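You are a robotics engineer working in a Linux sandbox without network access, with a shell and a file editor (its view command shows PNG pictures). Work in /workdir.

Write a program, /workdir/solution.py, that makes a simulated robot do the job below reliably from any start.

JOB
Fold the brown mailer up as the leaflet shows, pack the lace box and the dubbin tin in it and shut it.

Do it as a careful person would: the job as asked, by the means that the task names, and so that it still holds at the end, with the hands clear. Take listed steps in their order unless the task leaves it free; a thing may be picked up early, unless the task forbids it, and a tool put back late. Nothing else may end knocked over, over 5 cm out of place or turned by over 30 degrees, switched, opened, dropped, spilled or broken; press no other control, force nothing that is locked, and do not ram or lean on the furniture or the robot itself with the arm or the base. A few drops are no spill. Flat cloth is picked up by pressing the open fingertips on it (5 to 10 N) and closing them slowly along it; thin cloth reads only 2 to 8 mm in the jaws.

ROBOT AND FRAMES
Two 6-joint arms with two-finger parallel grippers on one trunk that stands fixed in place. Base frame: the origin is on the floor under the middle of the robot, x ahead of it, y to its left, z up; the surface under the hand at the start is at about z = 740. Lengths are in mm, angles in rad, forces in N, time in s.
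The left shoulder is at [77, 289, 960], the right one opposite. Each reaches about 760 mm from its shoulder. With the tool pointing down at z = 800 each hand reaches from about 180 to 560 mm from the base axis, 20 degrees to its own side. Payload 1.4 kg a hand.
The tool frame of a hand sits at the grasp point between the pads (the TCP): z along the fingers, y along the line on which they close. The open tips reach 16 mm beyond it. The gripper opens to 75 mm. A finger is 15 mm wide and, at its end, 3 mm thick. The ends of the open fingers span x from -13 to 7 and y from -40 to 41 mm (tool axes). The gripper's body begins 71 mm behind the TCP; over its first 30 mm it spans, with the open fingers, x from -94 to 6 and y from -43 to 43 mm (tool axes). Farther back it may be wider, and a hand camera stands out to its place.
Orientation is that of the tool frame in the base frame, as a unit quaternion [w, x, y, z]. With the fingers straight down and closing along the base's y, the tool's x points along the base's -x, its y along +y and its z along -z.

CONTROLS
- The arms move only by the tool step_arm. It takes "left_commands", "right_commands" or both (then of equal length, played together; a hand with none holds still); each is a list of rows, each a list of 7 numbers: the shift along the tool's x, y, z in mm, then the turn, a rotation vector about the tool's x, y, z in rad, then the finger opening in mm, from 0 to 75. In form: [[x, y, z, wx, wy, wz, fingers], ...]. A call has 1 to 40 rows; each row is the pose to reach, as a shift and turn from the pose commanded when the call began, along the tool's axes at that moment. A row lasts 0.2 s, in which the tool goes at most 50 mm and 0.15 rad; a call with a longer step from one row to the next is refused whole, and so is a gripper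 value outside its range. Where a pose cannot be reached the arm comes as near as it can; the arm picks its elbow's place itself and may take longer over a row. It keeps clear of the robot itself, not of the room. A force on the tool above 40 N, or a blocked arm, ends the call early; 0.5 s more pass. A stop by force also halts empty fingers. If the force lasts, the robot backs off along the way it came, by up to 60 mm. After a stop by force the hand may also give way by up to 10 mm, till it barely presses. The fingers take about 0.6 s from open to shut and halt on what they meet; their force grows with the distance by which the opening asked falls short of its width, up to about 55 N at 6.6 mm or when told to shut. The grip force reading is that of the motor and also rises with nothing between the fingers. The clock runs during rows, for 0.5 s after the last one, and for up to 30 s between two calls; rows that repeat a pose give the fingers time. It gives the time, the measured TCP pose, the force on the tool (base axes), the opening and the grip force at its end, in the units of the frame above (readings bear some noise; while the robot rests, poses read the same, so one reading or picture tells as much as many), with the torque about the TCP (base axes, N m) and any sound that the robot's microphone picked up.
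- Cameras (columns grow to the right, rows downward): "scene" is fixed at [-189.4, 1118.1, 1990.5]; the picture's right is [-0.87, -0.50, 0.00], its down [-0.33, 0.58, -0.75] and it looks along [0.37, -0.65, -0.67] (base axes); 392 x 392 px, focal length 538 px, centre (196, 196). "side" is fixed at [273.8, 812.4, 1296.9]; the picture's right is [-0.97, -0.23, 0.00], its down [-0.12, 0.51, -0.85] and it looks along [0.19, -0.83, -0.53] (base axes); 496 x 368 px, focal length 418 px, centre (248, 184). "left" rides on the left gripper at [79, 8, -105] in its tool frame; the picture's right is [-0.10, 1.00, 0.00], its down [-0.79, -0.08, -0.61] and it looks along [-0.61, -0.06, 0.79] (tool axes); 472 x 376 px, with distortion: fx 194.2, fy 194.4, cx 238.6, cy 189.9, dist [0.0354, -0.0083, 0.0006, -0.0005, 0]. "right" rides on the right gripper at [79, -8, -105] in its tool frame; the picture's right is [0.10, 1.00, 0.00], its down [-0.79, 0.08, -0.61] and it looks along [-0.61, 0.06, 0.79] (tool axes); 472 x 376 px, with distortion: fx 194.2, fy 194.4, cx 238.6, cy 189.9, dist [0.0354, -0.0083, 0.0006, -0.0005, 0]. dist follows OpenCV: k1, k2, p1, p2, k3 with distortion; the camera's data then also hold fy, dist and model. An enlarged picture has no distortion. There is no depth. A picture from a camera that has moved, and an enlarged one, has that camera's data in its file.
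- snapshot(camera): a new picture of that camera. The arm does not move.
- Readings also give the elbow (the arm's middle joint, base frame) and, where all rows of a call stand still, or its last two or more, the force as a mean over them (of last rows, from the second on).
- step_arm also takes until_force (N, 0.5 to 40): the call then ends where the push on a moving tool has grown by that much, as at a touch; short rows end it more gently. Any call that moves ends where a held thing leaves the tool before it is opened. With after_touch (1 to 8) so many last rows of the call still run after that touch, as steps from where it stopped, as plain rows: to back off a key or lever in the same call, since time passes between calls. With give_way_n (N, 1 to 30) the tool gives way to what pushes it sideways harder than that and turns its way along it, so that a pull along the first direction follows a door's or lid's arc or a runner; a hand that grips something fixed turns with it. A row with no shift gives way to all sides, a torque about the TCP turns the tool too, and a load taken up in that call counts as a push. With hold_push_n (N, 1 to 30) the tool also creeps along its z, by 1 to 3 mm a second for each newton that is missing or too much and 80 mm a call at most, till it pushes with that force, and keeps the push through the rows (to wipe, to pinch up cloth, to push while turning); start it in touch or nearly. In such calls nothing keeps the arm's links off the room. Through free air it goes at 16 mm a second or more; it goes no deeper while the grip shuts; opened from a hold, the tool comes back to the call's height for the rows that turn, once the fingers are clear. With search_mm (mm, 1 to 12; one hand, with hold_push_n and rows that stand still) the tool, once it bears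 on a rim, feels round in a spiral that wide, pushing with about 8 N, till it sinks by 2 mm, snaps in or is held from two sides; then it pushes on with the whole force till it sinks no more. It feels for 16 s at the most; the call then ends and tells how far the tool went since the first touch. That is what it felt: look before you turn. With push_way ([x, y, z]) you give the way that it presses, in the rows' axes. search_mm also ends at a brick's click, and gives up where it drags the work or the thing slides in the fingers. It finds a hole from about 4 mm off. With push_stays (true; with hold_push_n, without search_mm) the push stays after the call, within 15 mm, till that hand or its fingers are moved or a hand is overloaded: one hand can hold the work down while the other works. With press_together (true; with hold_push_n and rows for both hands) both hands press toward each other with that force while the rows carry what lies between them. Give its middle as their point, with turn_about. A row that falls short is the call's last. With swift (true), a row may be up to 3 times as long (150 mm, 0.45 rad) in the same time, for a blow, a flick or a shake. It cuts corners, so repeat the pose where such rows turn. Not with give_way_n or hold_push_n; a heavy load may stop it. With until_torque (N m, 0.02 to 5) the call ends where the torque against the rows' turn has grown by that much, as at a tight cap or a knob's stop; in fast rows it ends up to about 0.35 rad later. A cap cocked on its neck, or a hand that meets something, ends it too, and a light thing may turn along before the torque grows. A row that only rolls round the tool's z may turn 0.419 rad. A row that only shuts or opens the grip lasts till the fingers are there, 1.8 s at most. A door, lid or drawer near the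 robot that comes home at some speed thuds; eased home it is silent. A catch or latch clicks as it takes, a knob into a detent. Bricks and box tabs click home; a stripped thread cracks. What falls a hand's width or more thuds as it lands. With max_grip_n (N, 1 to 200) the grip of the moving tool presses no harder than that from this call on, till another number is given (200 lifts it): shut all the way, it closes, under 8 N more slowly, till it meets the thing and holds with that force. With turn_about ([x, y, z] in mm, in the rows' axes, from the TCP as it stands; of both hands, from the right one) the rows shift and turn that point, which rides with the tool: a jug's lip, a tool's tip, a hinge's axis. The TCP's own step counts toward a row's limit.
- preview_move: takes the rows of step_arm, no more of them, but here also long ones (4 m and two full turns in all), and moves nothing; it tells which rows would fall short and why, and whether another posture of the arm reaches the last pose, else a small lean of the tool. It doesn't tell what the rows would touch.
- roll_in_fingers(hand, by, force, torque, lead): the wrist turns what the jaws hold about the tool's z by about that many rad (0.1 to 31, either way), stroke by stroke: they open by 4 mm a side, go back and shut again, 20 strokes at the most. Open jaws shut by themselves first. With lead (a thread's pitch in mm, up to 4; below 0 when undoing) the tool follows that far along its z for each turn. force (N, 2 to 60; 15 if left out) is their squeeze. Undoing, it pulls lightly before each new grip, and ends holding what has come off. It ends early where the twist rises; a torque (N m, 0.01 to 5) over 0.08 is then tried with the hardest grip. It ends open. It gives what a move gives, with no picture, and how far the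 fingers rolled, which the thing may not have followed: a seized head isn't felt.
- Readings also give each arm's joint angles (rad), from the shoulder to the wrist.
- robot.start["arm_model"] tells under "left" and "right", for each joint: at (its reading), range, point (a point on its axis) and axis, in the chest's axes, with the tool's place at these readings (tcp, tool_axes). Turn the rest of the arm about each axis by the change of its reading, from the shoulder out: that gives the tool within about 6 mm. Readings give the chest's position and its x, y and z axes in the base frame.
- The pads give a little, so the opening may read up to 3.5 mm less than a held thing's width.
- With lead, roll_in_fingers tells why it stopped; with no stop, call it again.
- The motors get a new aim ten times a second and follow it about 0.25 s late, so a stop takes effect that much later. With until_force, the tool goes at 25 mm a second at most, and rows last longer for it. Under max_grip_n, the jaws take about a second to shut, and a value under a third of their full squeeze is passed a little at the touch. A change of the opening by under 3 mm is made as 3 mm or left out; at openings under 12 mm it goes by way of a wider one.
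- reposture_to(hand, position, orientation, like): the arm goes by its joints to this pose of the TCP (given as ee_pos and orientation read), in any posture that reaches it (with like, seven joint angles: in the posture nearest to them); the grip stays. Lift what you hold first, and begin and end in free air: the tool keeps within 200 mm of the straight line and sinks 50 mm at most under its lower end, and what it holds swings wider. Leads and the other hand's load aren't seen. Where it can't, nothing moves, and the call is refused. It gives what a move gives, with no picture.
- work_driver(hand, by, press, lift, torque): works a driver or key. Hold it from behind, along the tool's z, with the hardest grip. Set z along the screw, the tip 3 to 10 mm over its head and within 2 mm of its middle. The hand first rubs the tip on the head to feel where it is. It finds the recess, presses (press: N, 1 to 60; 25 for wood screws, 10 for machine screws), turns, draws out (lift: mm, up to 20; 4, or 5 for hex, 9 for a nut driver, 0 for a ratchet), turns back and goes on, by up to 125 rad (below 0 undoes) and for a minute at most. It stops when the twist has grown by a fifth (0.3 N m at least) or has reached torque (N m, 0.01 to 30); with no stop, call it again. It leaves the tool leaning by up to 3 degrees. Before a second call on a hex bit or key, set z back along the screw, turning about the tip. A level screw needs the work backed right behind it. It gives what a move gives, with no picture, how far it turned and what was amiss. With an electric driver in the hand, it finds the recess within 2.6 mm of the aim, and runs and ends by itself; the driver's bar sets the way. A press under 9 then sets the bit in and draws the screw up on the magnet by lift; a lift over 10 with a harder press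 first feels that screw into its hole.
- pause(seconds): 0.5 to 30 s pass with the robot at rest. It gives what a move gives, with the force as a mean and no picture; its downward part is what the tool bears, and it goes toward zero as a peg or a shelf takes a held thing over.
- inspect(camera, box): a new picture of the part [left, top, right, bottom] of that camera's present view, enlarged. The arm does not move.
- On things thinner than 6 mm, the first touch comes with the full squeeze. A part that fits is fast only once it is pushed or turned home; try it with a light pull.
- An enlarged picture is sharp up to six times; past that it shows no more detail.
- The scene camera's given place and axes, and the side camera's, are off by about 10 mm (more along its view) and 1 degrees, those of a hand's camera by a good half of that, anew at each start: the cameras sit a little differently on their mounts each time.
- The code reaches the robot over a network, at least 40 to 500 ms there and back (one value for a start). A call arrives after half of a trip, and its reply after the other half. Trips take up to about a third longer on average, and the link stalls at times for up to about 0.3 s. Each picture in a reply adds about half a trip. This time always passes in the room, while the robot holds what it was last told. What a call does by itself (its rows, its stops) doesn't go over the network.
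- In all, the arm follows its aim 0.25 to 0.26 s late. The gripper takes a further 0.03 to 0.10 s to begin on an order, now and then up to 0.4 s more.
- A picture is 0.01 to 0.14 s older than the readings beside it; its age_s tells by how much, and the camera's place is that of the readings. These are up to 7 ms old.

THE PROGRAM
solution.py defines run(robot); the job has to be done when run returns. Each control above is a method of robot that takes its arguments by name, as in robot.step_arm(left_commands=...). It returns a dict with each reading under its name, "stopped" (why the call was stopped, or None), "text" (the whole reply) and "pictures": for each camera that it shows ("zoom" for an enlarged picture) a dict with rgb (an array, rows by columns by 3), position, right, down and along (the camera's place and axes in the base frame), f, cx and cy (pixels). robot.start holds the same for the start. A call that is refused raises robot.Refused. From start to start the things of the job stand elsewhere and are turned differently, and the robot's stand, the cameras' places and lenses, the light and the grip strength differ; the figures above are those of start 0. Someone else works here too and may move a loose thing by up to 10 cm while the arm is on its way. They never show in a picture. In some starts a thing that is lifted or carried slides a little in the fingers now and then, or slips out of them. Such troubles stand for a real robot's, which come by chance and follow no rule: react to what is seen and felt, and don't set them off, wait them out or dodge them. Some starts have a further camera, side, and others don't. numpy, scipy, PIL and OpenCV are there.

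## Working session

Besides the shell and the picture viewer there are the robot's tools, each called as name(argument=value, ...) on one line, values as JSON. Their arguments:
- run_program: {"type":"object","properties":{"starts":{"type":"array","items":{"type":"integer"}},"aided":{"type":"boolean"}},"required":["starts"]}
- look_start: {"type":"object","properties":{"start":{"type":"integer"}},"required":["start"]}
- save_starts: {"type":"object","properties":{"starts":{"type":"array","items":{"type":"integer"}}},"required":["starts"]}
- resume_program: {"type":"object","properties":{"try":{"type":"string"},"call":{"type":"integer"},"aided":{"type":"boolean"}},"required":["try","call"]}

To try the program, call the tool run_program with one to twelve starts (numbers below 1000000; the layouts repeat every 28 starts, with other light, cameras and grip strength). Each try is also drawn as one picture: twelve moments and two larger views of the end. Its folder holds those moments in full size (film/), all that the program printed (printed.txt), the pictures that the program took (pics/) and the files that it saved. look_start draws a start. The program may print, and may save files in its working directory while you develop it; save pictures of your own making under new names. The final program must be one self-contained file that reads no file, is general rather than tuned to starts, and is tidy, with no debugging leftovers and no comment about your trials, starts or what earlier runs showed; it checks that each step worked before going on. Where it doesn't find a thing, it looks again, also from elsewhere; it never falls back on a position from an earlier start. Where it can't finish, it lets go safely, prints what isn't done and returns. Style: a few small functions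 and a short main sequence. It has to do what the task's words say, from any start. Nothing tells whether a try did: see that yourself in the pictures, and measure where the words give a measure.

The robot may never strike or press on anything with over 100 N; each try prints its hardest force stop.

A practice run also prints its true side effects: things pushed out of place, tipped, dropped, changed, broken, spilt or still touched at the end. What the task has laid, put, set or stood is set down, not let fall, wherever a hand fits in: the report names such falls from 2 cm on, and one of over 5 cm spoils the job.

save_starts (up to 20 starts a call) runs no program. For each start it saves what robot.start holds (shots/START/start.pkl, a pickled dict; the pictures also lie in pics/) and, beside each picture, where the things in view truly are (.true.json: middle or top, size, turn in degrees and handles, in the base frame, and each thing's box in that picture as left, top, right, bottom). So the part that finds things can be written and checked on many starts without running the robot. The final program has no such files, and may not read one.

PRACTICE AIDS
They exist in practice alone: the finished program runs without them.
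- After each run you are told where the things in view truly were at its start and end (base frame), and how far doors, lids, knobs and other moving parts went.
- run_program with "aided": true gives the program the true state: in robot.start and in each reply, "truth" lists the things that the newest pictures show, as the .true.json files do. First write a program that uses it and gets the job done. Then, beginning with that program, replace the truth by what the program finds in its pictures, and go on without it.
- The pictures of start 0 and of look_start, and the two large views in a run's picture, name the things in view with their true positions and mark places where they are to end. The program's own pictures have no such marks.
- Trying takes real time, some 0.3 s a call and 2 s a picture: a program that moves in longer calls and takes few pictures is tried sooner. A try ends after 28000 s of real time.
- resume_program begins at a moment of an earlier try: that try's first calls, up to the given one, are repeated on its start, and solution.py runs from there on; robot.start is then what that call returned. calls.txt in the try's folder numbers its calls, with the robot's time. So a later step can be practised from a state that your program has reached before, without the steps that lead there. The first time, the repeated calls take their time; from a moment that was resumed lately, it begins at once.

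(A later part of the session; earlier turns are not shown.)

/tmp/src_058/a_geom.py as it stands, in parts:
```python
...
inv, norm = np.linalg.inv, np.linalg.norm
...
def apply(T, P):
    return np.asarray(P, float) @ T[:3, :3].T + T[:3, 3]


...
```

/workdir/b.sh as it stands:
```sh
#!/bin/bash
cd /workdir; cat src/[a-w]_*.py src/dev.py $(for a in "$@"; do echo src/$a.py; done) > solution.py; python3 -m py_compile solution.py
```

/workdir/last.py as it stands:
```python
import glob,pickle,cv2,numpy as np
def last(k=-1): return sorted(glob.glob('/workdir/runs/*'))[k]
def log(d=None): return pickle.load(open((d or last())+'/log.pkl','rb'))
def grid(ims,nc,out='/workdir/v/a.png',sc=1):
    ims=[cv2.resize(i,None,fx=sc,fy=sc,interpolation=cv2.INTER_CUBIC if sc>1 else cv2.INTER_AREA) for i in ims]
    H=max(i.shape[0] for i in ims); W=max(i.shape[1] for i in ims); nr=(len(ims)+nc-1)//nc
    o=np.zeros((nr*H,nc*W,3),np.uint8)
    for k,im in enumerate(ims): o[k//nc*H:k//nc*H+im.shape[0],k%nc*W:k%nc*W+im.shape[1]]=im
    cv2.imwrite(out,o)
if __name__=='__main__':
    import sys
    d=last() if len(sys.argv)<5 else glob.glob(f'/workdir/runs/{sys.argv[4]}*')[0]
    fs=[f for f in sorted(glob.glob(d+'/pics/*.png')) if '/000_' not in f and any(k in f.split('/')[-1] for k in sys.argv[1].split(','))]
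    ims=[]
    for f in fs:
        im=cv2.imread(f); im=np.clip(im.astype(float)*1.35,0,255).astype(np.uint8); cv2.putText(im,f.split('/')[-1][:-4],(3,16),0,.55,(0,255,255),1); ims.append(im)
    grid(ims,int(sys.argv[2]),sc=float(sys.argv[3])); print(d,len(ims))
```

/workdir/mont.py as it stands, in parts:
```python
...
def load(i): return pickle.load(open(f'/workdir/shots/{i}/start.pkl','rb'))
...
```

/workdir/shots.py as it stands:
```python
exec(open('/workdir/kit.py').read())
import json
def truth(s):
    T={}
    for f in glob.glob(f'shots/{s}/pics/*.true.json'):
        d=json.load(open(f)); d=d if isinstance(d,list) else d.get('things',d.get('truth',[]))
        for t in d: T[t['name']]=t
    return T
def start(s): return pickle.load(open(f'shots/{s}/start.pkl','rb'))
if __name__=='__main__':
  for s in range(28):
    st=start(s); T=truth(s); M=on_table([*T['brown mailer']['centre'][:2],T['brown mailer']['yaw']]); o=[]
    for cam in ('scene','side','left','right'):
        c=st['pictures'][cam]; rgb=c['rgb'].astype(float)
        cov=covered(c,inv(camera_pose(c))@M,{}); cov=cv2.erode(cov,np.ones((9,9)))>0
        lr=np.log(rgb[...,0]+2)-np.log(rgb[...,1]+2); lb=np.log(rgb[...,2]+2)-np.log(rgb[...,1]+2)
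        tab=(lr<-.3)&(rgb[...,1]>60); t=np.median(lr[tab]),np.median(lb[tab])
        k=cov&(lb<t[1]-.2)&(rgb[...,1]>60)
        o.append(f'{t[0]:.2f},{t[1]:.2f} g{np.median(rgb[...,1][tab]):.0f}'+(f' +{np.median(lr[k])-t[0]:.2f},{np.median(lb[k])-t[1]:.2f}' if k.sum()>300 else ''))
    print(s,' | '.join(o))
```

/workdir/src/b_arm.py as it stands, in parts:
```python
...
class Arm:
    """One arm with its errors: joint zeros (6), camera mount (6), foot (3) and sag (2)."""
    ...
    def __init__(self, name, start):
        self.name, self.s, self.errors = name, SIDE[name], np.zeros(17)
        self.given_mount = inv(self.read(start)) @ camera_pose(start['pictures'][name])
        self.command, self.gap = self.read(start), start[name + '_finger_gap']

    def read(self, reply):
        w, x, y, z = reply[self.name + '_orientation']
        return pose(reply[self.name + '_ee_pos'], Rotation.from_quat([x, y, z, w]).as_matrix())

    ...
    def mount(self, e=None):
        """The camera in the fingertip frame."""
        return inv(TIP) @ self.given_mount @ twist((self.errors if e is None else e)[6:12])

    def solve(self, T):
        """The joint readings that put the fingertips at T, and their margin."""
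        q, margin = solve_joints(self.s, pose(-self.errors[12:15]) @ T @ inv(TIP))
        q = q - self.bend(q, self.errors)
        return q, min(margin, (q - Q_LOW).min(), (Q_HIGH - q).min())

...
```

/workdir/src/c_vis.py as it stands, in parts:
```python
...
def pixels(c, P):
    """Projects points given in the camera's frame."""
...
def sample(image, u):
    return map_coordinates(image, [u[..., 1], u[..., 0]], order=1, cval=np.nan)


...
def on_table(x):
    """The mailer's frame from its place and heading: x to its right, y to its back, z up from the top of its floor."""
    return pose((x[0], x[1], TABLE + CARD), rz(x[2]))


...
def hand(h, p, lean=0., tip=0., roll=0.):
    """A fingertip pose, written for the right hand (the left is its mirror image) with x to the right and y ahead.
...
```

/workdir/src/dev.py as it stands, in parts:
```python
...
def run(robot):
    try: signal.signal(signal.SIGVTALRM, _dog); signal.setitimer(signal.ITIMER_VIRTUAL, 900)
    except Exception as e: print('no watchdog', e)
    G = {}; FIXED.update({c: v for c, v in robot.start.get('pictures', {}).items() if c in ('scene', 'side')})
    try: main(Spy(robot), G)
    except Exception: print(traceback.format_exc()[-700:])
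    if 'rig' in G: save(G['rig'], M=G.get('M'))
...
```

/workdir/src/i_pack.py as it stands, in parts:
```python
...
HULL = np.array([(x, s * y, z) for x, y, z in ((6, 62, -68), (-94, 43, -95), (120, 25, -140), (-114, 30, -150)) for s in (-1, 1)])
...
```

run_program(starts=[2,3,16], aided=true)

```text
start 2: the program ran to its end; ended at 0 s after 1 calls; force stops 0; side effects: none; picture: runs/061_start2/film.png
truly, at the start (base frame, mm): brown mailer middle [452.0, 69.0, 741.0], turned -95.0 degrees; lace box middle [356.0, -232.0, 748.0], turned -14.0 degrees; brown mailer inside top [456.0, 69.0, 743.0], turned -95.0 degrees; dubbin tin middle [345.0, 272.0, 749.0], turned -42.0 degrees; brown mailer right front ear middle [353.0, -44.0, 741.0], turned to -0.0 degrees (shut 90.0, open 0.0); brown mailer left front ear middle [374.0, 198.0, 741.0], turned to -0.0 degrees (shut 90.0, open 0.0); brown mailer right wall top middle [438.0, -95.0, 741.0], turned to 0.0 degrees (shut 90.0, open 0.0); brown mailer right outer wall middle [441.0, -60.0, 741.0], turned to -0.0 degrees (shut 90.0, open 0.0); brown mailer right inner wall middle [435.0, -129.0, 741.0], turned to 0.0 degrees (shut 90.0, open 0.0); brown mailer left outer wall middle [464.0, 199.0, 741.0], turned to -0.0 degrees (shut 90.0, open 0.0); brown mailer left wall top middle [467.0, 233.0, 741.0], turned to 0.0 degrees (shut 90.0, open 0.0); brown mailer front wall middle [363.0, 77.0, 741.0], turned to 0.0 degrees (shut 90.0, open 0.0); brown mailer left inner wall middle [469.0, 268.0, 741.0], turned to 0.0 degrees (shut 90.0, open 0.0); brown mailer right back ear middle [531.0, -59.0, 741.0], turned to 0.0 degrees (shut 90.0, open 0.0); brown mailer left back ear middle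 [552.0, 182.0, 741.0], turned to 0.0 degrees (shut 90.0, open 0.0); brown mailer back wall middle [543.0, 61.0, 741.0], turned to -0.0 degrees (shut 90.0, open 0.0)
truly, at the end (base frame, mm): brown mailer middle [452.0, 69.0, 741.0], turned -95.0 degrees; lace box middle [356.0, -232.0, 748.0], turned -14.0 degrees; brown mailer inside top [456.0, 69.0, 743.0], turned -95.0 degrees; dubbin tin middle [345.0, 272.0, 749.0], turned -42.0 degrees; brown mailer right front ear middle [353.0, -44.0, 741.0], turned to -0.0 degrees (shut 90.0, open 0.0); brown mailer left front ear middle [374.0, 198.0, 741.0], turned to -0.0 degrees (shut 90.0, open 0.0); brown mailer right wall top middle [438.0, -95.0, 741.0], turned to 0.0 degrees (shut 90.0, open 0.0); brown mailer right outer wall middle [441.0, -60.0, 741.0], turned to -0.0 degrees (shut 90.0, open 0.0); brown mailer right inner wall middle [435.0, -129.0, 741.0], turned to 0.0 degrees (shut 90.0, open 0.0); brown mailer left outer wall middle [464.0, 199.0, 741.0], turned to -0.0 degrees (shut 90.0, open 0.0); brown mailer left wall top middle [467.0, 233.0, 741.0], turned to 0.0 degrees (shut 90.0, open 0.0); brown mailer front wall middle [363.0, 77.0, 741.0], turned to 0.0 degrees (shut 90.0, open 0.0); brown mailer left inner wall middle [469.0, 268.0, 741.0], turned to 0.0 degrees (shut 90.0, open 0.0); brown mailer right back ear middle [531.0, -59.0, 741.0], turned to 0.0 degrees (shut 90.0, open 0.0); brown mailer left back ear middle [552.0, 182.0, 741.0], turned to 0.0 degrees (shut 90.0, open 0.0); brown mailer back wall middle [543.0, 61.0, 741.0], turned to -0.0 degrees (shut 90.0, open 0.0)
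truly, parts that move: brown mailer right front ear turns from 90 (shut) to 0 (open) degrees: -0 at the start, -0 to -0 on the way, -0 at the end; brown mailer left front ear turns from 90 (shut) to 0 (open) degrees: -0 at the start, -0 to -0 on the way, -0 at the end; brown mailer right wall top turns from 90 (shut) to 0 (open) degrees: 0 at the start, 0 to 0 on the way, 0 at the end; brown mailer right outer wall turns from 90 (shut) to 0 (open) degrees: -0 at the start, -0 to -0 on the way, -0 at the end; brown mailer right inner wall turns from 90 (shut) to 0 (open) degrees: 0 at the start, 0 to 0 on the way, 0 at the end; brown mailer left outer wall turns from 90 (shut) to 0 (open) degrees: -0 at the start, -0 to -0 on the way, -0 at the end; brown mailer left wall top turns from 90 (shut) to 0 (open) degrees: 0 at the start, 0 to 0 on the way, 0 at the end; brown mailer front wall turns from 90 (shut) to 0 (open) degrees: 0 at the start, 0 to 0 on the way, 0 at the end
== make_room 0 0 cpu 1
 LOG[-1]['cmd'] = {h: a.command.copy() for h, a in self.arms.items()}; LOG[-1]['gap'] = {h: a.gap for h, a in self.arms.items()}; LOG[-1]['M'] = getattr(self, 'M', None); LOG[-1]['angles'] = dict(self.angles); return r
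  File "solution.py", line 225, in play
    self.reply = self.robot.step_arm(**commands, **options)
                 ~~~~~~~~~~~~~~~~~~~^^^^^^^^^^^^^^^^^^^^^^^
  File "solution.py", line 1338, in f
    r = getattr(s.robot, name)(**kw); s.n += 1
           ~~~~~~~~~~~~^^
Refused: 75.1 is not a number from 0 to 75

start 3: the program ran to its end; ended at 0 s after 1 calls; force stops 0; side effects: none; picture: runs/061_start3/film.png
truly, at the start (base frame, mm): brown mailer middle [394.0, 240.0, 741.0], turned -163.0 degrees; lace box middle [410.0, -202.0, 748.0], turned -34.0 degrees; brown mailer inside top [395.0, 236.0, 743.0], turned -163.0 degrees; dubbin tin middle [405.0, 451.0, 749.0], turned 77.0 degrees; brown mailer right front ear middle [252.0, 291.0, 741.0], turned to -0.0 degrees (shut 90.0, open 0.0); brown mailer front wall middle [368.0, 326.0, 741.0], turned to 0.0 degrees (shut 90.0, open 0.0); brown mailer tuck flap middle [469.0, -14.0, 741.0], turned to -0.0 degrees (shut 90.0, open 0.0); brown mailer left front ear middle [485.0, 360.0, 741.0], turned to -0.0 degrees (shut 90.0, open 0.0); brown mailer right lid wing middle [339.0, 36.0, 741.0], turned to 0.0 degrees (shut 90.0, open 0.0)
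truly, at the end (base frame, mm): brown mailer middle [394.0, 240.0, 741.0], turned -163.0 degrees; lace box middle [410.0, -202.0, 748.0], turned -34.0 degrees; brown mailer inside top [395.0, 236.0, 743.0], turned -163.0 degrees; dubbin tin middle [405.0, 451.0, 749.0], turned 77.0 degrees; brown mailer right front ear middle [252.0, 291.0, 741.0], turned to -0.0 degrees (shut 90.0, open 0.0); brown mailer front wall middle [368.0, 326.0, 741.0], turned to 0.0 degrees (shut 90.0, open 0.0); brown mailer tuck flap middle [469.0, -14.0, 741.0], turned to -0.0 degrees (shut 90.0, open 0.0); brown mailer left front ear middle [485.0, 360.0, 741.0], turned to -0.0 degrees (shut 90.0, open 0.0); brown mailer right lid wing middle [339.0, 36.0, 741.0], turned to 0.0 degrees (shut 90.0, open 0.0)
truly, parts that move: brown mailer right front ear turns from 90 (shut) to 0 (open) degrees: -0 at the start, -0 to -0 on the way, -0 at the end; brown mailer front wall turns from 90 (shut) to 0 (open) degrees: 0 at the start, 0 to 0 on the way, 0 at the end; brown mailer tuck flap turns from 90 (shut) to 0 (open) degrees: -0 at the start, -0 to -0 on the way, -0 at the end; brown mailer left front ear turns from 90 (shut) to 0 (open) degrees: -0 at the start, -0 to -0 on the way, -0 at the end; brown mailer right lid wing turns from 90 (shut) to 0 (open) degrees: 0 at the start, 0 to 0 on the way, 0 at the end
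== make_room 0 0 cpu 0
 LOG[-1]['cmd'] = {h: a.command.copy() for h, a in self.arms.items()}; LOG[-1]['gap'] = {h: a.gap for h, a in self.arms.items()}; LOG[-1]['M'] = getattr(self, 'M', None); LOG[-1]['angles'] = dict(self.angles); return r
  File "solution.py", line 225, in play
    self.reply = self.robot.step_arm(**commands, **options)
                 ~~~~~~~~~~~~~~~~~~~^^^^^^^^^^^^^^^^^^^^^^^
  File "solution.py", line 1338, in f
    r = getattr(s.robot, name)(**kw); s.n += 1
           ~~~~~~~~~~~~^^
Refused: 75.1 is not a number from 0 to 75

start 16: the program ran to its end; ended at 104 s after 46 calls; force stops 0; side effects: none; picture: runs/061_start16/film.png
truly, at the start (base frame, mm): brown mailer middle [275.0, -59.0, 741.0], turned -64.0 degrees; lace box middle [196.0, -397.0, 748.0], turned 70.0 degrees; brown mailer inside top [278.0, -58.0, 743.0], turned -64.0 degrees; dubbin tin middle [419.0, 413.0, 749.0], turned -59.0 degrees; brown mailer right outer wall middle [332.0, -176.0, 741.0], turned to -0.0 degrees (shut 90.0, open 0.0); brown mailer right wall top middle [347.0, -208.0, 741.0], turned to 0.0 degrees (shut 90.0, open 0.0); brown mailer right inner wall middle [362.0, -238.0, 741.0], turned to 0.0 degrees (shut 90.0, open 0.0); brown mailer right back ear middle [408.0, -129.0, 741.0], turned to 0.0 degrees (shut 90.0, open 0.0); brown mailer right front ear middle [248.0, -207.0, 741.0], turned to -0.0 degrees (shut 90.0, open 0.0); brown mailer back wall middle [356.0, -20.0, 741.0], turned to -0.0 degrees (shut 90.0, open 0.0); brown mailer right lid wing middle [485.0, -80.0, 741.0], turned to 0.0 degrees (shut 90.0, open 0.0); brown mailer front wall middle [194.0, -99.0, 741.0], turned to 0.0 degrees (shut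 90.0, open 0.0); brown mailer lid middle [436.0, 19.0, 741.0], turned to -0.0 degrees (shut 90.0, open 0.0); brown mailer left outer wall middle [218.0, 58.0, 741.0], turned to -0.0 degrees (shut 90.0, open 0.0); brown mailer left back ear middle [302.0, 89.0, 741.0], turned to 0.0 degrees (shut 90.0, open 0.0); brown mailer left front ear middle [142.0, 11.0, 741.0], turned to -0.0 degrees (shut 90.0, open 0.0)
truly, at the end (base frame, mm): brown mailer middle [275.0, -59.0, 741.0], turned -64.0 degrees; lace box middle [196.0, -397.0, 748.0], turned 70.0 degrees; brown mailer inside top [278.0, -58.0, 743.0], turned -64.0 degrees; dubbin tin middle [419.0, 413.0, 749.0], turned -59.0 degrees; brown mailer right wall top middle [347.0, -208.0, 741.0], turned to 0.0 degrees (shut 90.0, open 0.0); brown mailer right outer wall middle [332.0, -176.0, 741.0], turned to -0.0 degrees (shut 90.0, open 0.0); brown mailer right inner wall middle [362.0, -238.0, 741.0], turned to 0.0 degrees (shut 90.0, open 0.0); brown mailer right back ear middle [408.0, -129.0, 741.0], turned to 0.0 degrees (shut 90.0, open 0.0); brown mailer right front ear middle [248.0, -207.0, 741.0], turned to -0.0 degrees (shut 90.0, open 0.0); brown mailer right lid wing middle [485.0, -80.0, 741.0], turned to 0.0 degrees (shut 90.0, open 0.0); brown mailer back wall middle [356.0, -20.0, 741.0], turned to -0.0 degrees (shut 90.0, open 0.0); brown mailer front wall middle [194.0, -99.0, 741.0], turned to 0.0 degrees (shut 90.0, open 0.0); brown mailer lid middle [436.0, 19.0, 741.0], turned to -0.0 degrees (shut 90.0, open 0.0); brown mailer left lid wing middle [389.0, 119.0, 741.0], turned to 0.0 degrees (shut 90.0, open 0.0); brown mailer left inner wall middle [188.0, 120.0, 741.0], turned to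 0.0 degrees (shut 90.0, open 0.0); brown mailer left back ear middle [302.0, 89.0, 741.0], turned to 0.0 degrees (shut 90.0, open 0.0)
truly, parts that move: brown mailer right outer wall turns from 90 (shut) to 0 (open) degrees: -0 at the start, -0 to -0 on the way, -0 at the end; brown mailer right wall top turns from 90 (shut) to 0 (open) degrees: 0 at the start, 0 to 0 on the way, 0 at the end; brown mailer right inner wall turns from 90 (shut) to 0 (open) degrees: 0 at the start, 0 to 0 on the way, 0 at the end; brown mailer right back ear turns from 90 (shut) to 0 (open) degrees: 0 at the start, 0 to 0 on the way, 0 at the end; brown mailer right front ear turns from 90 (shut) to 0 (open) degrees: -0 at the start, -0 to -0 on the way, -0 at the end; brown mailer back wall turns from 90 (shut) to 0 (open) degrees: -0 at the start, -0 to -0 on the way, -0 at the end; brown mailer right lid wing turns from 90 (shut) to 0 (open) degrees: 0 at the start, 0 to 0 on the way, 0 at the end; brown mailer front wall turns from 90 (shut) to 0 (open) degrees: 0 at the start, 0 to 0 on the way, 0 at the end
== make_room 0 0 cpu 1
   blank 0.51 [296. -88.] -59.99999999999999
   bearings 8 8 [283.9 -46.2] -62.68813927679323 [ 0.2  0.5 15.9  1.   0.4  0.3  0.5  1.   0.5  0.5  0.9  0.5  0.4  0.8  0.6  0.6]
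 call last):
  File "solution.py", line 1382, in run
    try: main(Spy(robot), G)
         ~~~~^^^^^^^^^^^^^^^
  File "solution.py", line 1430, in main
    print('==', step.__name__, robot.n, round(b.reply['time']), f'cpu {time.process_time():.0f}'); step(b)
                                                                                                   ~~~~^^^
  File "solution.py", line 1257, in make_room
    clear_away(bench, item)
    ~~~~~~~~~~^^^^^^^^^^^^^
  File "solution.py", line 1202, in clear_away
    X = find_item(bench, item)
  File "solution.py", line 1133, in find_item
    raise Failed(f'the {item["name"]} is not to be seen')
<run_path>.Failed: the lace box is not to be seen
```

```bash
cd /workdir; python3 - <<'EOF'
import pickle,numpy as np
from last import grid
d=pickle.load(open('runs/061_start16/log.pkl','rb'))
P=[e for e in d['log'] if 'pic' in e]
print([e['n'] for e in P])
grid([np.clip(e['pic']['rgb'][...,::-1]*1.3,0,255).astype(np.uint8) for e in P[:2]+P[-4:]],3,sc=.9)
EOF
```

```text
[2, 3, 6, 8, 10, 12, 14, 16, 18, 20, 23, 25, 27, 29, 31, 33, 35, 37, 40, 42, 44, 46]
```

View /workdir/v/a.png

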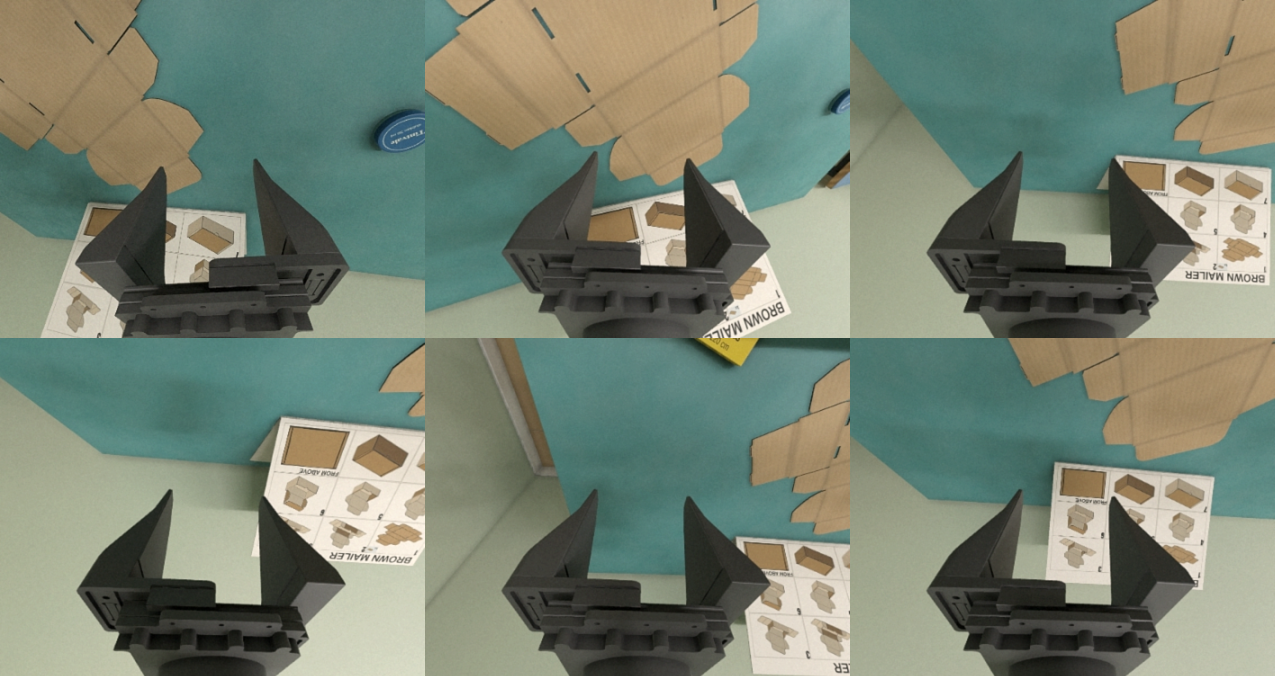

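```bash
cd /workdir && sed -i "s/self.command, self.gap = self.read(start), start\[name + '_finger_gap'\]/self.command, self.gap = self.read(start), 75/" src/b_arm.py && cat > t2.py <<'EOF'
exec(open('/workdir/shots.py').read().split("if __name__")[0])
st=start(0); h='right'; arm=Arm(h,st); c=st['pictures'][h]
d=pickle.load(open('runs/061_start16/log.pkl','rb'))
mx=np.max([e['pic']['rgb'][...,1] for e in d['log'] if 'pic' in e and e['pic']['hand']==h],0)
free=cv2.erode((mx>85).astype(np.uint8),np.ones((7,7))).astype(np.float32)
for n in ('lace box','dubbin tin'):
    P=np.array([truth(s)[n]['centre'][:2] for s in range(28)]); print(n,P.min(0),P.max(0))
G=np.array([(x,y,745) for x in range(170,680,20) for y in range(-600,-100,20)],float)
G=G[norm(G[:,:2]-[60,-300],axis=1)<640]
def cover(view):
    T=on_table([400,0,-90])@hand(h,*view); q,m=arm.solve(T)
    if m<.15 or (apply(T,HULL)[:,0].min()<120): return None
    E=T@arm.mount(); ok=np.ones(len(G),bool)
    for o in ((35,0,0),(-35,0,0),(0,35,0),(0,-35,0)):
        P=apply(inv(E),G+o); ok&=(np.nan_to_num(sample(free,pixels(c,P)))>.5)&(P[:,2]>50)&(norm(P,axis=1)<560)
    return ok
V={}
for x in (200,280,360,440):
  for y in (-110,-50,10,70,130):
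    for z in (190,240):
      for tip in (-35,-25,-15,0,15):
        for lean in (0,):
          v=((x,y,z),lean,tip); k=cover(v)
          if k is not None: V[v]=k
left=np.ones(len(G),bool)
for i in range(5):
    v=max(V,key=lambda v:(V[v]&left).sum()); print(v,V[v].mean().round(2),(V[v]&left).sum(),left.sum()); left&=~V[v]
P=np.array([truth(s)['lace box']['centre'] for s in range(28)]+[np.array(truth(s)['dubbin tin']['centre'])*[1,-1,1] for s in range(28)]+[(360,-455,745)]*5); G=P
best=sorted(V,key=lambda v:-cover(v).sum())[:5]; print([(v,cover(v).sum()) for v in best])
EOF
python3 t2.py
```

```text
lace box [ 196. -422.] [ 663. -162.]
dubbin tin [268. 272.] [582. 590.]
((360, -110, 240), 0, 15) 0.55 354 640
((280, 70, 240), 0, 15) 0.42 147 286
((440, -110, 190), 0, 0) 0.54 73 139
((200, -110, 190), 0, 0) 0.49 6 66
((200, -110, 190), 0, 0) 0.49 0 60
[(((360, -110, 240), 0, 15), np.int64(53)), (((360, -50, 190), 0, 15), np.int64(52)), (((360, -50, 240), 0, 15), np.int64(51)), (((440, -110, 240), 0, 15), np.int64(51)), (((440, -110, 190), 0, 15), np.int64(50))]
```

```bash
cd /workdir && python3 - <<'EOF'
s=open('t2.py').read()
s=s.replace("for tip in (-35,-25,-15,0,15):","for tip in (-15,0,15):").replace("for lean in (0,):","for roll in (-50,0,50,90):").replace("v=((x,y,z),lean,tip)","v=((x,y,z),0,tip,roll)").replace("for z in (190,240)","for z in (170,210,250)").replace("(-110,-50,10,70,130)","(-150,-110,-50,10,70,130)").replace("for x in (200,280,360,440)","for x in (200,280,360,440,500)")
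s=s.replace("P=np.array([truth(s)['lace box']","print(G[left][:,:2].astype(int).tolist())\nP=np.array([truth(s)['lace box']")
exec(s)
EOF
```

```text
lace box [ 196. -422.] [ 663. -162.]
dubbin tin [268. 272.] [582. 590.]
((440, -50, 250), 0, 15, 50) 0.64 412 640
((280, -50, 210), 0, 0, -50) 0.64 168 228
((360, -50, 210), 0, 0, 0) 0.55 60 60
((200, -150, 170), 0, -15, -50) 0.32 0 0
((200, -150, 170), 0, -15, -50) 0.32 0 0
[]
[(((360, -110, 210), 0, 15, 0), np.int64(53)), (((360, -50, 210), 0, 15, 0), np.int64(53)), (((360, -110, 250), 0, 15, 0), np.int64(52)), (((360, -110, 250), 0, 15, 50), np.int64(52)), (((360, -50, 170), 0, 15, 0), np.int64(52))]
```

```bash
cd /workdir && sed -i 's/^SEARCH = .*/SEARCH = [((360, -60, 200), 0, 15, 0), ((280, -50, 210), 0, 0, -50), ((440, -50, 250), 0, 15, 50), ((360, -50, 210), 0, 0, 0)]/' src/i_pack.py && sed -i "s/print(traceback.format_exc()\[-700:\])/print('\\\\n'.join(l for l in traceback.format_exc().split('\\\\n') if 'File' in l or l[:1] != ' ')[-500:])/" src/dev.py && grep -n "format_exc" src/dev.py && ./b.sh x_all
```

```text
53:    except Exception: print('\n'.join(l for l in traceback.format_exc().split('\n') if 'File' in l or l[:1] != ' ')[-500:])
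```

run_program(starts=[2,3,16], aided=true)

```text
start 2: the program ran to its end; ended at 1093 s after 594 calls; force stops 0; side effects: none; picture: runs/062_start2/film.png
truly, at the start (base frame, mm): brown mailer middle [452.0, 69.0, 741.0], turned -95.0 degrees; lace box middle [356.0, -232.0, 748.0], turned -14.0 degrees; brown mailer inside top [456.0, 69.0, 743.0], turned -95.0 degrees; dubbin tin middle [345.0, 272.0, 749.0], turned -42.0 degrees; brown mailer right front ear middle [353.0, -44.0, 741.0], turned to -0.0 degrees (shut 90.0, open 0.0); brown mailer left front ear middle [374.0, 198.0, 741.0], turned to -0.0 degrees (shut 90.0, open 0.0); brown mailer right wall top middle [438.0, -95.0, 741.0], turned to 0.0 degrees (shut 90.0, open 0.0); brown mailer right outer wall middle [441.0, -60.0, 741.0], turned to -0.0 degrees (shut 90.0, open 0.0); brown mailer right inner wall middle [435.0, -129.0, 741.0], turned to 0.0 degrees (shut 90.0, open 0.0); brown mailer left outer wall middle [464.0, 199.0, 741.0], turned to -0.0 degrees (shut 90.0, open 0.0); brown mailer left wall top middle [467.0, 233.0, 741.0], turned to 0.0 degrees (shut 90.0, open 0.0); brown mailer front wall middle [363.0, 77.0, 741.0], turned to 0.0 degrees (shut 90.0, open 0.0); brown mailer left inner wall middle [469.0, 268.0, 741.0], turned to 0.0 degrees (shut 90.0, open 0.0); brown mailer right back ear middle [531.0, -59.0, 741.0], turned to 0.0 degrees (shut 90.0, open 0.0); brown mailer left back ear middle [552.0, 182.0, 741.0], turned to 0.0 degrees (shut 90.0, open 0.0); brown mailer back wall middle [543.0, 61.0, 741.0], turned to -0.0 degrees (shut 90.0, open 0.0)
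truly, at the end (base frame, mm): brown mailer middle [388.0, -15.0, 741.0], turned -90.0 degrees; lace box middle [390.0, -41.0, 751.0], turned 89.0 degrees; brown mailer inside top [392.0, -15.0, 743.0], turned -90.0 degrees; dubbin tin middle [390.0, 39.0, 752.0], turned -162.0 degrees; brown mailer left lid wing middle [386.0, 72.0, 824.0], turned to 89.7 degrees (shut 90.0, open 0.0); brown mailer right lid wing middle [386.0, -101.0, 824.0], turned to 93.7 degrees (shut 90.0, open 0.0); brown mailer left wall top middle [388.0, 80.0, 804.0], turned to 94.1 degrees (shut 90.0, open 0.0); brown mailer right wall top middle [387.0, -110.0, 804.0], turned to 94.4 degrees (shut 90.0, open 0.0); brown mailer left outer wall middle [388.0, 83.0, 773.0], turned to 89.6 degrees (shut 90.0, open 0.0); brown mailer left front ear middle [355.0, 80.0, 772.0], turned to 89.5 degrees (shut 90.0, open 0.0); brown mailer right outer wall middle [387.0, -114.0, 773.0], turned to 89.6 degrees (shut 90.0, open 0.0); brown mailer right front ear middle [355.0, -110.0, 772.0], turned to 89.5 degrees (shut 90.0, open 0.0); brown mailer left inner wall middle [388.0, 76.0, 773.0], turned to 85.3 degrees (shut 90.0, open 0.0); brown mailer right inner wall middle [387.0, -107.0, 773.0], turned to 84.9 degrees (shut 90.0, open 0.0); brown mailer left back ear middle [420.0, 80.0, 771.0], turned to 89.5 degrees (shut 90.0, open 0.0); brown mailer right back ear middle [420.0, -110.0, 771.0], turned to 89.5 degrees (shut 90.0, open 0.0)
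truly, parts that move: brown mailer right front ear turns from 90 (shut) to 0 (open) degrees: -0 at the start, -71.7 to 151.9 on the way, 89.5 at the end; brown mailer left front ear turns from 90 (shut) to 0 (open) degrees: -0 at the start, -71.7 to 154 on the way, 89.5 at the end; brown mailer right wall top turns from 90 (shut) to 0 (open) degrees: 0 at the start, -0.6 to 99 on the way, 94.4 at the end; brown mailer right outer wall turns from 90 (shut) to 0 (open) degrees: -0 at the start, -0 to 90.4 on the way, 89.6 at the end; brown mailer right inner wall turns from 90 (shut) to 0 (open) degrees: 0 at the start, -0.7 to 107 on the way, 84.9 at the end; brown mailer left outer wall turns from 90 (shut) to 0 (open) degrees: -0 at the start, -0.1 to 90.4 on the way, 89.6 at the end; brown mailer left wall top turns from 90 (shut) to 0 (open) degrees: 0 at the start, -0.5 to 99.6 on the way, 94.1 at the end; brown mailer front wall turns from 90 (shut) to 0 (open) degrees: 0 at the start, 0 to 159 on the way, 89.7 at the end
9] F [-1.6  1.3  0.8] g51
lead lag[ 0.8  0.1 -0.5] #539 [62.7  1.6  9.7] F [ 1.2 -1.2  0.2] g51
lead lag[ 0.8  0.1 -0.5] #540 [53.6  0.6 10.1] F [-1.   2.2  0.3] g51
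  seen #545 [384.8 -12.2] -89.5 s=1.0 {} | true M[388.0, -15.0, 741.0],-90.0,t0 bw=89 fw=90 l=-30 lbe=90 lfe=90 liw=85 llw=90 low=90 lwt=94 rlw=94 rwt=94 tf=60
packed [-48.5   3.6   0. ] lac[390.0, -41.0, 751.0],89.0,t0 inM[26.  2.  8.] dub[390.0, 39.0, 752.0],-162.0,t0 inM[-54.   2.   9.] #545
== shut 546 1019 cpu 24
  seen #549 [383.3 -10.2] -89.7 s=0.7 {'l': -31, 'lw': 91, 'rw': 94, 't': 51} | true M[388.0, -15.0, 741.0],-90.0,t0 lbe=90 lfe=90 liw=85 llw=90 low=90 lwt=94 rbe=90 rfe=90 riw=85 rlw=94 row=90 rwt=94
lid -20 #564 [ 48.4 101.6 160.7] F [ 0.6 -3.6 -0.1] g0
lid 0 #565 [ 48.8  71.2 166.3] F [-0.3 -2.9 -0.5] g0
lid 15 #566 [ 49.   47.5 164.5] F [-0.4 -3.1  0.8] g0
lid 30 #567 [ 48.5  26.1 157. ] F [-0.2 -2.8 -0. ] g0
lid 45 #568 [ 46.9   6.3 144.1] F [-0.8 -2.5 -1. ] g0
lid 60 #569 [ 45.7  -9.3 126.1] F [ 0.   0.6 -1.5] g0
let go #571 [128.6  26.7 167.4] F [-0.2  0.3  0.4] g0 M[388.0, -15.0, 741.0],-90.0,t0 bw=91 fw=90 l=18 lbe=90 lfe=90 liw=85 llw=90 low=90 lwt=94 rlw=94 rwt=94 tf=60
lead lag[ -2.3  -1.9 -12.5] #575 [-34.7  -6.  152.7] F [ 1.7 -1.4 -1.8] g75
lead lag[ -2.3  -1.9 -12.5] #576 [-34.9 -22.7 121.1] F [ 0.2 -0.4 -1.3] g75
lead lag[ -2.3  -1.9 -12.5] #577 [-33.7 -23.  113.6] F [-1.1  1.4 -3. ] g69
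lead lag[ -2.3  -1.9 -12.5] #578 [-34.6 -22.1 108.5] F [ 1.5 -0.2 -1.7] g54
lead lag[ -0.6  -3.  -10.8] #580 [-33.2 -24.1 103.8] F [ 0.1  3.3 -2.1] g43
lead lag[ -0.6  -3.  -10.8] #581 [-34. -28.  94.] F [ 2.3  2.5 -2.2] g43
lead lag[ -0.6  -3.  -10.8] #582 [-31.7 -31.6  80.8] F [-0.8  4.  -2. ] g43
turned #584 [-35.1 -14.2 106.8] F [-0.8  1.5 -1.8] g43 M[388.0, -15.0, 741.0],-90.0,t0 bw=91 fw=90 l=60 lbe=90 lfe=90 liw=85 llw=90 low=90 lwt=94 rlw=94 rwt=94 tf=92
press 80 0 #586 [-34.2 -12.1  96.5] F [ 1.7 -0.2 -2. ] g70
press 90 3 #587 [-25.  -14.6  79.4] F [ 1.1 -1.5 -1.8] g70
press 90 12 #588 [-20.3 -19.4  71.4] F [ 1.4 -1.  -4.7] g70
off #590 [-21.1 -55.6 156.7] F [ 0.7 -0.1  1. ] g70 M[388.0, -15.0, 741.0],-90.0,t0 bw=91 fw=90 l=49 lbe=90 lfe=90 liw=85 llw=90 low=90 lwt=94 rlw=94 rwt=94 tf=59
  seen #594 [381.1 -11. ] -89.9 s=0.8 {'l': 53} | true M[388.0, -15.0, 741.0],-90.0,t0 lbe=90 lfe=90 liw=85 llw=90 low=90 lwt=94 rbe=90 rfe=90 riw=85 rlw=94 row=90 rwt=94
END 594 1092 lac[390.0, -41.0, 751.0],89.0,t0 inM[26.  2.  8.] dub[390.0, 39.0, 752.0],-162.0,t0 inM[-54.   2.   9.]

start 3: the program ran to its end; ended at 262 s after 138 calls; force stops 7, the hardest at 55 N; side effects: none; picture: runs/062_start3/film.png
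truly, at the start (base frame, mm): brown mailer middle [394.0, 240.0, 741.0], turned -163.0 degrees; lace box middle [410.0, -202.0, 748.0], turned -34.0 degrees; brown mailer inside top [395.0, 236.0, 743.0], turned -163.0 degrees; dubbin tin middle [405.0, 451.0, 749.0], turned 77.0 degrees; brown mailer right front ear middle [252.0, 291.0, 741.0], turned to -0.0 degrees (shut 90.0, open 0.0); brown mailer front wall middle [368.0, 326.0, 741.0], turned to 0.0 degrees (shut 90.0, open 0.0); brown mailer tuck flap middle [469.0, -14.0, 741.0], turned to -0.0 degrees (shut 90.0, open 0.0); brown mailer left front ear middle [485.0, 360.0, 741.0], turned to -0.0 degrees (shut 90.0, open 0.0); brown mailer right lid wing middle [339.0, 36.0, 741.0], turned to 0.0 degrees (shut 90.0, open 0.0)
truly, at the end (base frame, mm): brown mailer middle [237.0, -126.0, 742.0], turned 118.0 degrees; lace box middle [372.0, -449.0, 748.0], turned 0.0 degrees; brown mailer inside top [233.0, -128.0, 743.0], turned 118.0 degrees; dubbin tin middle [405.0, 451.0, 749.0], turned 77.0 degrees; brown mailer left inner wall middle [330.0, -302.0, 742.0], turned to 0.4 degrees (shut 90.0, open 0.0); brown mailer left wall top middle [314.0, -272.0, 742.0], turned to 0.5 degrees (shut 90.0, open 0.0); brown mailer left outer wall middle [298.0, -241.0, 742.0], turned to -0.0 degrees (shut 90.0, open 0.0); brown mailer left back ear middle [215.0, -275.0, 742.0], turned to 0.1 degrees (shut 90.0, open 0.0); brown mailer left front ear middle [372.0, -191.0, 742.0], turned to 0.4 degrees (shut 90.0, open 0.0); brown mailer right front ear middle [258.0, 22.0, 742.0], turned to 0.5 degrees (shut 90.0, open 0.0); brown mailer left lid wing middle [129.0, -308.0, 741.0], turned to 0.3 degrees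 (shut 90.0, open 0.0); brown mailer right inner wall middle [143.0, 49.0, 742.0], turned to -0.1 degrees (shut 90.0, open 0.0); brown mailer right wall top middle [159.0, 19.0, 742.0], turned to 0.1 degrees (shut 90.0, open 0.0); brown mailer back wall middle [157.0, -169.0, 742.0], turned to -0.0 degrees (shut 90.0, open 0.0); brown mailer right outer wall middle [176.0, -12.0, 742.0], turned to -0.0 degrees (shut 90.0, open 0.0); brown mailer front wall middle [316.0, -84.0, 742.0], turned to 0.0 degrees (shut 90.0, open 0.0)
truly, parts that move: brown mailer right front ear turns from 90 (shut) to 0 (open) degrees: -0 at the start, -0 to 0.7 on the way, 0.5 at the end; brown mailer front wall turns from 90 (shut) to 0 (open) degrees: 0 at the start, 0 to 0.2 on the way, 0 at the end; brown mailer tuck flap turns from 90 (shut) to 0 (open) degrees: -0 at the start, -0 to 0.1 on the way, 0 at the end; brown mailer left front ear turns from 90 (shut) to 0 (open) degrees: -0 at the start, -0.1 to 0.4 on the way, 0.4 at the end; brown mailer right lid wing turns from 90 (shut) to 0 (open) degrees: 0 at the start, 0 to 0.6 on the way, 0.6 at the end; brown mailer back wall turns from 90 (shut) to 0 (open) degrees: -0 at the start, -0.1 to -0 on the way, -0 at the end; brown mailer right outer wall turns from 90 (shut) to 0 (open) degrees: -0 at the start, -0 to 0.4 on the way, -0 at the end; brown mailer right back ear turns from 90 (shut) to 0 (open) degrees: 0 at the start, 0 to 0.8 on the way, 0.6 at the end
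-44.] 160.0
lay [-2.7  3.9] -160 far 568.0 near 156.0 #88
  # 90 right hand out of reach, approached as far as the arm can: row 22 (row 22: the arm would meet the robot's body; short by 11.0 mm and 0.0 rad)
   blank 0.60 [316. -72.] 152.0
lay [ 0.  28.9] -153 far 568.0 near 156.0 #93
STOP 94 stopped in row 7 (left hand): the force on the tool passed its limit at 40 N (the readings are from after the stop); the commanded pose is now the measured one
  # 95 right hand out of reach, approached as far as the arm can: row 21 (row 21: the arm would meet the robot's body; short by 11.0 mm and 0.0 rad)
   blank 0.57 [ 304. -104.] 148.0
lay [10.2 62.4] -149 far 568.0 near 156.0 #98
STOP 100 stopped in row 3 (right hand): the force on the tool passed its limit at 45 N (the readings are from after the stop); the commanded pose is now the measured one
   blank 0.63 [ 304. -100.] 148.0
lay [ 9.6 60.5] -150 far 568.0 near 156.0 #103
   blank 0.73 [320. -40.] 160.0
lay [-4.2  0.2] -161 far 568.0 near 156.0 #108
  # 110 right hand out of reach, approached as far as the arm can: row 22 (row 22: the arm would meet the robot's body; short by 6.0 mm and 0.0 rad)
   blank 0.60 [312. -76.] 152.0
lay [ 1.3 32.6] -152 far 568.0 near 156.0 #113
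STOP 115 stopped in row 2 (right hand): the force on the tool passed its limit at 55 N (the readings are from after the stop); the commanded pose is now the measured one
   blank 0.61 [ 296. -120.] 144.0
lay [16.4 78.5] -144 far 568.0 near 156.0 #118
   blank 0.73 [316. -44.] 160.0
lay [-3.7  3.7] -160 far 568.0 near 156.0 #123
  # 125 right hand out of reach, approached as far as the arm can: row 22 (row 22: the arm would meet the robot's body; short by 12.0 mm and 0.0 rad)
   blank 0.51 [296. -64.] 132.0
lay [20.6 22.5] -134 far 568.0 near 156.0 #128
STOP 129 stopped in row 6 (left hand): the force on the tool passed its limit at 51 N (the readings are from after the stop); the commanded pose is now the measured one
  # 130 right hand out of reach, approached as far as the arm can: row 34 (row 34: the arm would meet the robot's body; short by 8.0 mm and 0.0 rad)
   blank 0.37 [ 236. -128.] 116.00000000000001
   blank 0.39 [784. -56.] 16.0
Traceback (most recent call last):
  File "solution.py", line 1382, in run
  File "solution.py", line 1430, in main
  File "solution.py", line 1259, in make_room
  File "solution.py", line 800, in lay_out
  File "solution.py", line 743, in find_blank
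<run_path>.Failed: the flat mailer is not to be seen

start 16: the program ran to its end; ended at 267 s after 125 calls; force stops 0; side effects: none; picture: runs/062_start16/film.png
truly, at the start (base frame, mm): brown mailer middle [275.0, -59.0, 741.0], turned -64.0 degrees; lace box middle [196.0, -397.0, 748.0], turned 70.0 degrees; brown mailer inside top [278.0, -58.0, 743.0], turned -64.0 degrees; dubbin tin middle [419.0, 413.0, 749.0], turned -59.0 degrees; brown mailer right outer wall middle [332.0, -176.0, 741.0], turned to -0.0 degrees (shut 90.0, open 0.0); brown mailer right wall top middle [347.0, -208.0, 741.0], turned to 0.0 degrees (shut 90.0, open 0.0); brown mailer right inner wall middle [362.0, -238.0, 741.0], turned to 0.0 degrees (shut 90.0, open 0.0); brown mailer right back ear middle [408.0, -129.0, 741.0], turned to 0.0 degrees (shut 90.0, open 0.0); brown mailer right front ear middle [248.0, -207.0, 741.0], turned to -0.0 degrees (shut 90.0, open 0.0); brown mailer back wall middle [356.0, -20.0, 741.0], turned to -0.0 degrees (shut 90.0, open 0.0); brown mailer right lid wing middle [485.0, -80.0, 741.0], turned to 0.0 degrees (shut 90.0, open 0.0); brown mailer front wall middle [194.0, -99.0, 741.0], turned to 0.0 degrees (shut 90.0, open 0.0); brown mailer lid middle [436.0, 19.0, 741.0], turned to -0.0 degrees (shut 90.0, open 0.0); brown mailer left outer wall middle [218.0, 58.0, 741.0], turned to -0.0 degrees (shut 90.0, open 0.0); brown mailer left back ear middle [302.0, 89.0, 741.0], turned to 0.0 degrees (shut 90.0, open 0.0); brown mailer left front ear middle [142.0, 11.0, 741.0], turned to -0.0 degrees (shut 90.0, open 0.0)
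truly, at the end (base frame, mm): brown mailer middle [275.0, -59.0, 741.0], turned -64.0 degrees; lace box middle [230.0, -415.0, 748.0], turned 70.0 degrees; brown mailer inside top [278.0, -58.0, 743.0], turned -64.0 degrees; dubbin tin middle [419.0, 413.0, 749.0], turned -59.0 degrees; brown mailer right front ear middle [248.0, -207.0, 741.0], turned to -0.0 degrees (shut 90.0, open 0.0); brown mailer right inner wall middle [362.0, -238.0, 741.0], turned to 0.0 degrees (shut 90.0, open 0.0); brown mailer right wall top middle [347.0, -208.0, 741.0], turned to 0.0 degrees (shut 90.0, open 0.0); brown mailer right outer wall middle [332.0, -176.0, 741.0], turned to -0.0 degrees (shut 90.0, open 0.0); brown mailer left lid wing middle [389.0, 119.0, 741.0], turned to 0.0 degrees (shut 90.0, open 0.0); brown mailer left inner wall middle [188.0, 120.0, 741.0], turned to 0.0 degrees (shut 90.0, open 0.0); brown mailer left back ear middle [302.0, 89.0, 741.0], turned to 0.0 degrees (shut 90.0, open 0.0); brown mailer front wall middle [194.0, -99.0, 741.0], turned to 0.0 degrees (shut 90.0, open 0.0); brown mailer left wall top middle [203.0, 89.0, 741.0], turned to 0.0 degrees (shut 90.0, open 0.0); brown mailer right back ear middle [408.0, -129.0, 741.0], turned to 0.0 degrees (shut 90.0, open 0.0); brown mailer left outer wall middle [218.0, 58.0, 741.0], turned to -0.0 degrees (shut 90.0, open 0.0); brown mailer tuck flap middle [513.0, 56.0, 741.0], turned to -0.0 degrees (shut 90.0, open 0.0)
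truly, parts that move: brown mailer right outer wall turns from 90 (shut) to 0 (open) degrees: -0 at the start, -0 to -0 on the way, -0 at the end; brown mailer right wall top turns from 90 (shut) to 0 (open) degrees: 0 at the start, 0 to 0 on the way, 0 at the end; brown mailer right inner wall turns from 90 (shut) to 0 (open) degrees: 0 at the start, 0 to 0 on the way, 0 at the end; brown mailer right back ear turns from 90 (shut) to 0 (open) degrees: 0 at the start, 0 to 0 on the way, 0 at the end; brown mailer right front ear turns from 90 (shut) to 0 (open) degrees: -0 at the start, -0 to -0 on the way, -0 at the end; brown mailer back wall turns from 90 (shut) to 0 (open) degrees: -0 at the start, -0 to -0 on the way, -0 at the end; brown mailer right lid wing turns from 90 (shut) to 0 (open) degrees: 0 at the start, 0 to 0 on the way, 0 at the end; brown mailer front wall turns from 90 (shut) to 0 (open) degrees: 0 at the start, 0 to 0 on the way, 0 at the end
 inM[-361.1  336.3    6. ] #61 M[275.0, -59.0, 741.0],-64.0,t0 
lead lag[ -3.3  -0.8 -14. ] #64 [ 300.5 -194.2   68.8] F [ 0.4 -0.9 -0.9] g75
lead lag[ -4.7  -2.2 -14. ] #67 [ 300.3 -193.7   44.9] F [ 0.  -0.1  0.1] g75
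pick [ 249.3 -402.3] (array([ 248.7, -401.5]), 71) lac[230.0, -415.0, 748.0],70.0,t0 inM[ 300.2 -196.5    5. ] dub[419.0, 413.0, 749.0],-59.0,t0 inM[-361.1  336.3    6. ] #72 M[275.0, -59.0, 741.0],-64.0,t0 
lead lag[ -4.2  -2.2 -14. ] #75 [ 299.6 -194.4   69.8] F [-0.7 -0.8  0.9] g75
lead lag[ -5.5  -2.2 -14. ] #78 [ 299.9 -194.1   45.8] F [ 0.3 -0.8 -0.7] g75
pick [ 248.7 -401.5] (array([ 248.8, -402. ]), 71) lac[230.0, -415.0, 748.0],70.0,t0 inM[ 300.2 -196.5    5. ] dub[419.0, 413.0, 749.0],-59.0,t0 inM[-361.1  336.3    6. ] #83 M[275.0, -59.0, 741.0],-64.0,t0 
lead lag[ -4.9  -2.2 -14. ] #86 [ 300.1 -194.3   69.8] F [ 1.1 -0.9 -0.5] g75
lead lag[ -4.1  -3.4 -14. ] #89 [ 299.6 -194.7   44.9] F [ 0.8  0.8 -0.6] g75
pick [ 248.8 -402. ] (array([ 249. , -400.7]), 71) lac[230.0, -415.0, 748.0],70.0,t0 inM[ 300.2 -196.5    5. ] dub[419.0, 413.0, 749.0],-59.0,t0 inM[-361.1  336.3    6. ] #94 M[275.0, -59.0, 741.0],-64.0,t0 
lead lag[ -4.   -1.3 -14. ] #97 [ 299.7 -193.6   70. ] F [-0.6 -0.5  0.6] g75
lead lag[ -4.6  -2.1 -14. ] #100 [ 299.3 -193.6   45.9] F [ 0.9 -0.5 -1. ] g75
pick [ 249.  -400.7] (array([ 248.4, -401.4]), 71) lac[230.0, -415.0, 748.0],70.0,t0 inM[ 300.2 -196.5    5. ] dub[419.0, 413.0, 749.0],-59.0,t0 inM[-361.1  336.3    6. ] #105 M[275.0, -59.0, 741.0],-64.0,t0 
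lead lag[ -5.3  -2.1 -14. ] #108 [ 299.5 -193.7   70.8] F [-0.7 -0.4  0.2] g75
  # 109 right hand out of reach, approached as far as the arm can: row 4 (row 4: the arm would meet the robot's body; short by 8.0 mm and 0.0 rad)
lead lag[ -4.8  -2.8 -14. ] #111 [ 299.5 -195.2   54. ] F [ 0.5  0.8 -0. ] g75
pick [ 248.4 -401.4] (array([ 248.8, -402. ]), 71) lac[230.0, -415.0, 748.0],70.0,t0 inM[ 300.2 -196.5    5. ] dub[419.0, 413.0, 749.0],-59.0,t0 inM[-361.1  336.3    6. ] #116 M[275.0, -59.0, 741.0],-64.0,t0 
lead lag[ -5.9  -2.8 -14. ] #119 [ 299.5 -194.    77.7] F [-0.1  0.3 -0. ] g74
lead lag[ -4.6  -2.1 -14. ] #122 [ 299.3 -195.2   53. ] F [-0.   0.1 -0.2] g74
Traceback (most recent call last):
  File "solution.py", line 1382, in run
  File "solution.py", line 1430, in main
  File "solution.py", line 1257, in make_room
  File "solution.py", line 1205, in clear_away
  File "solution.py", line 1195, in pick
<run_path>.Failed: the lace box could not be picked up
```

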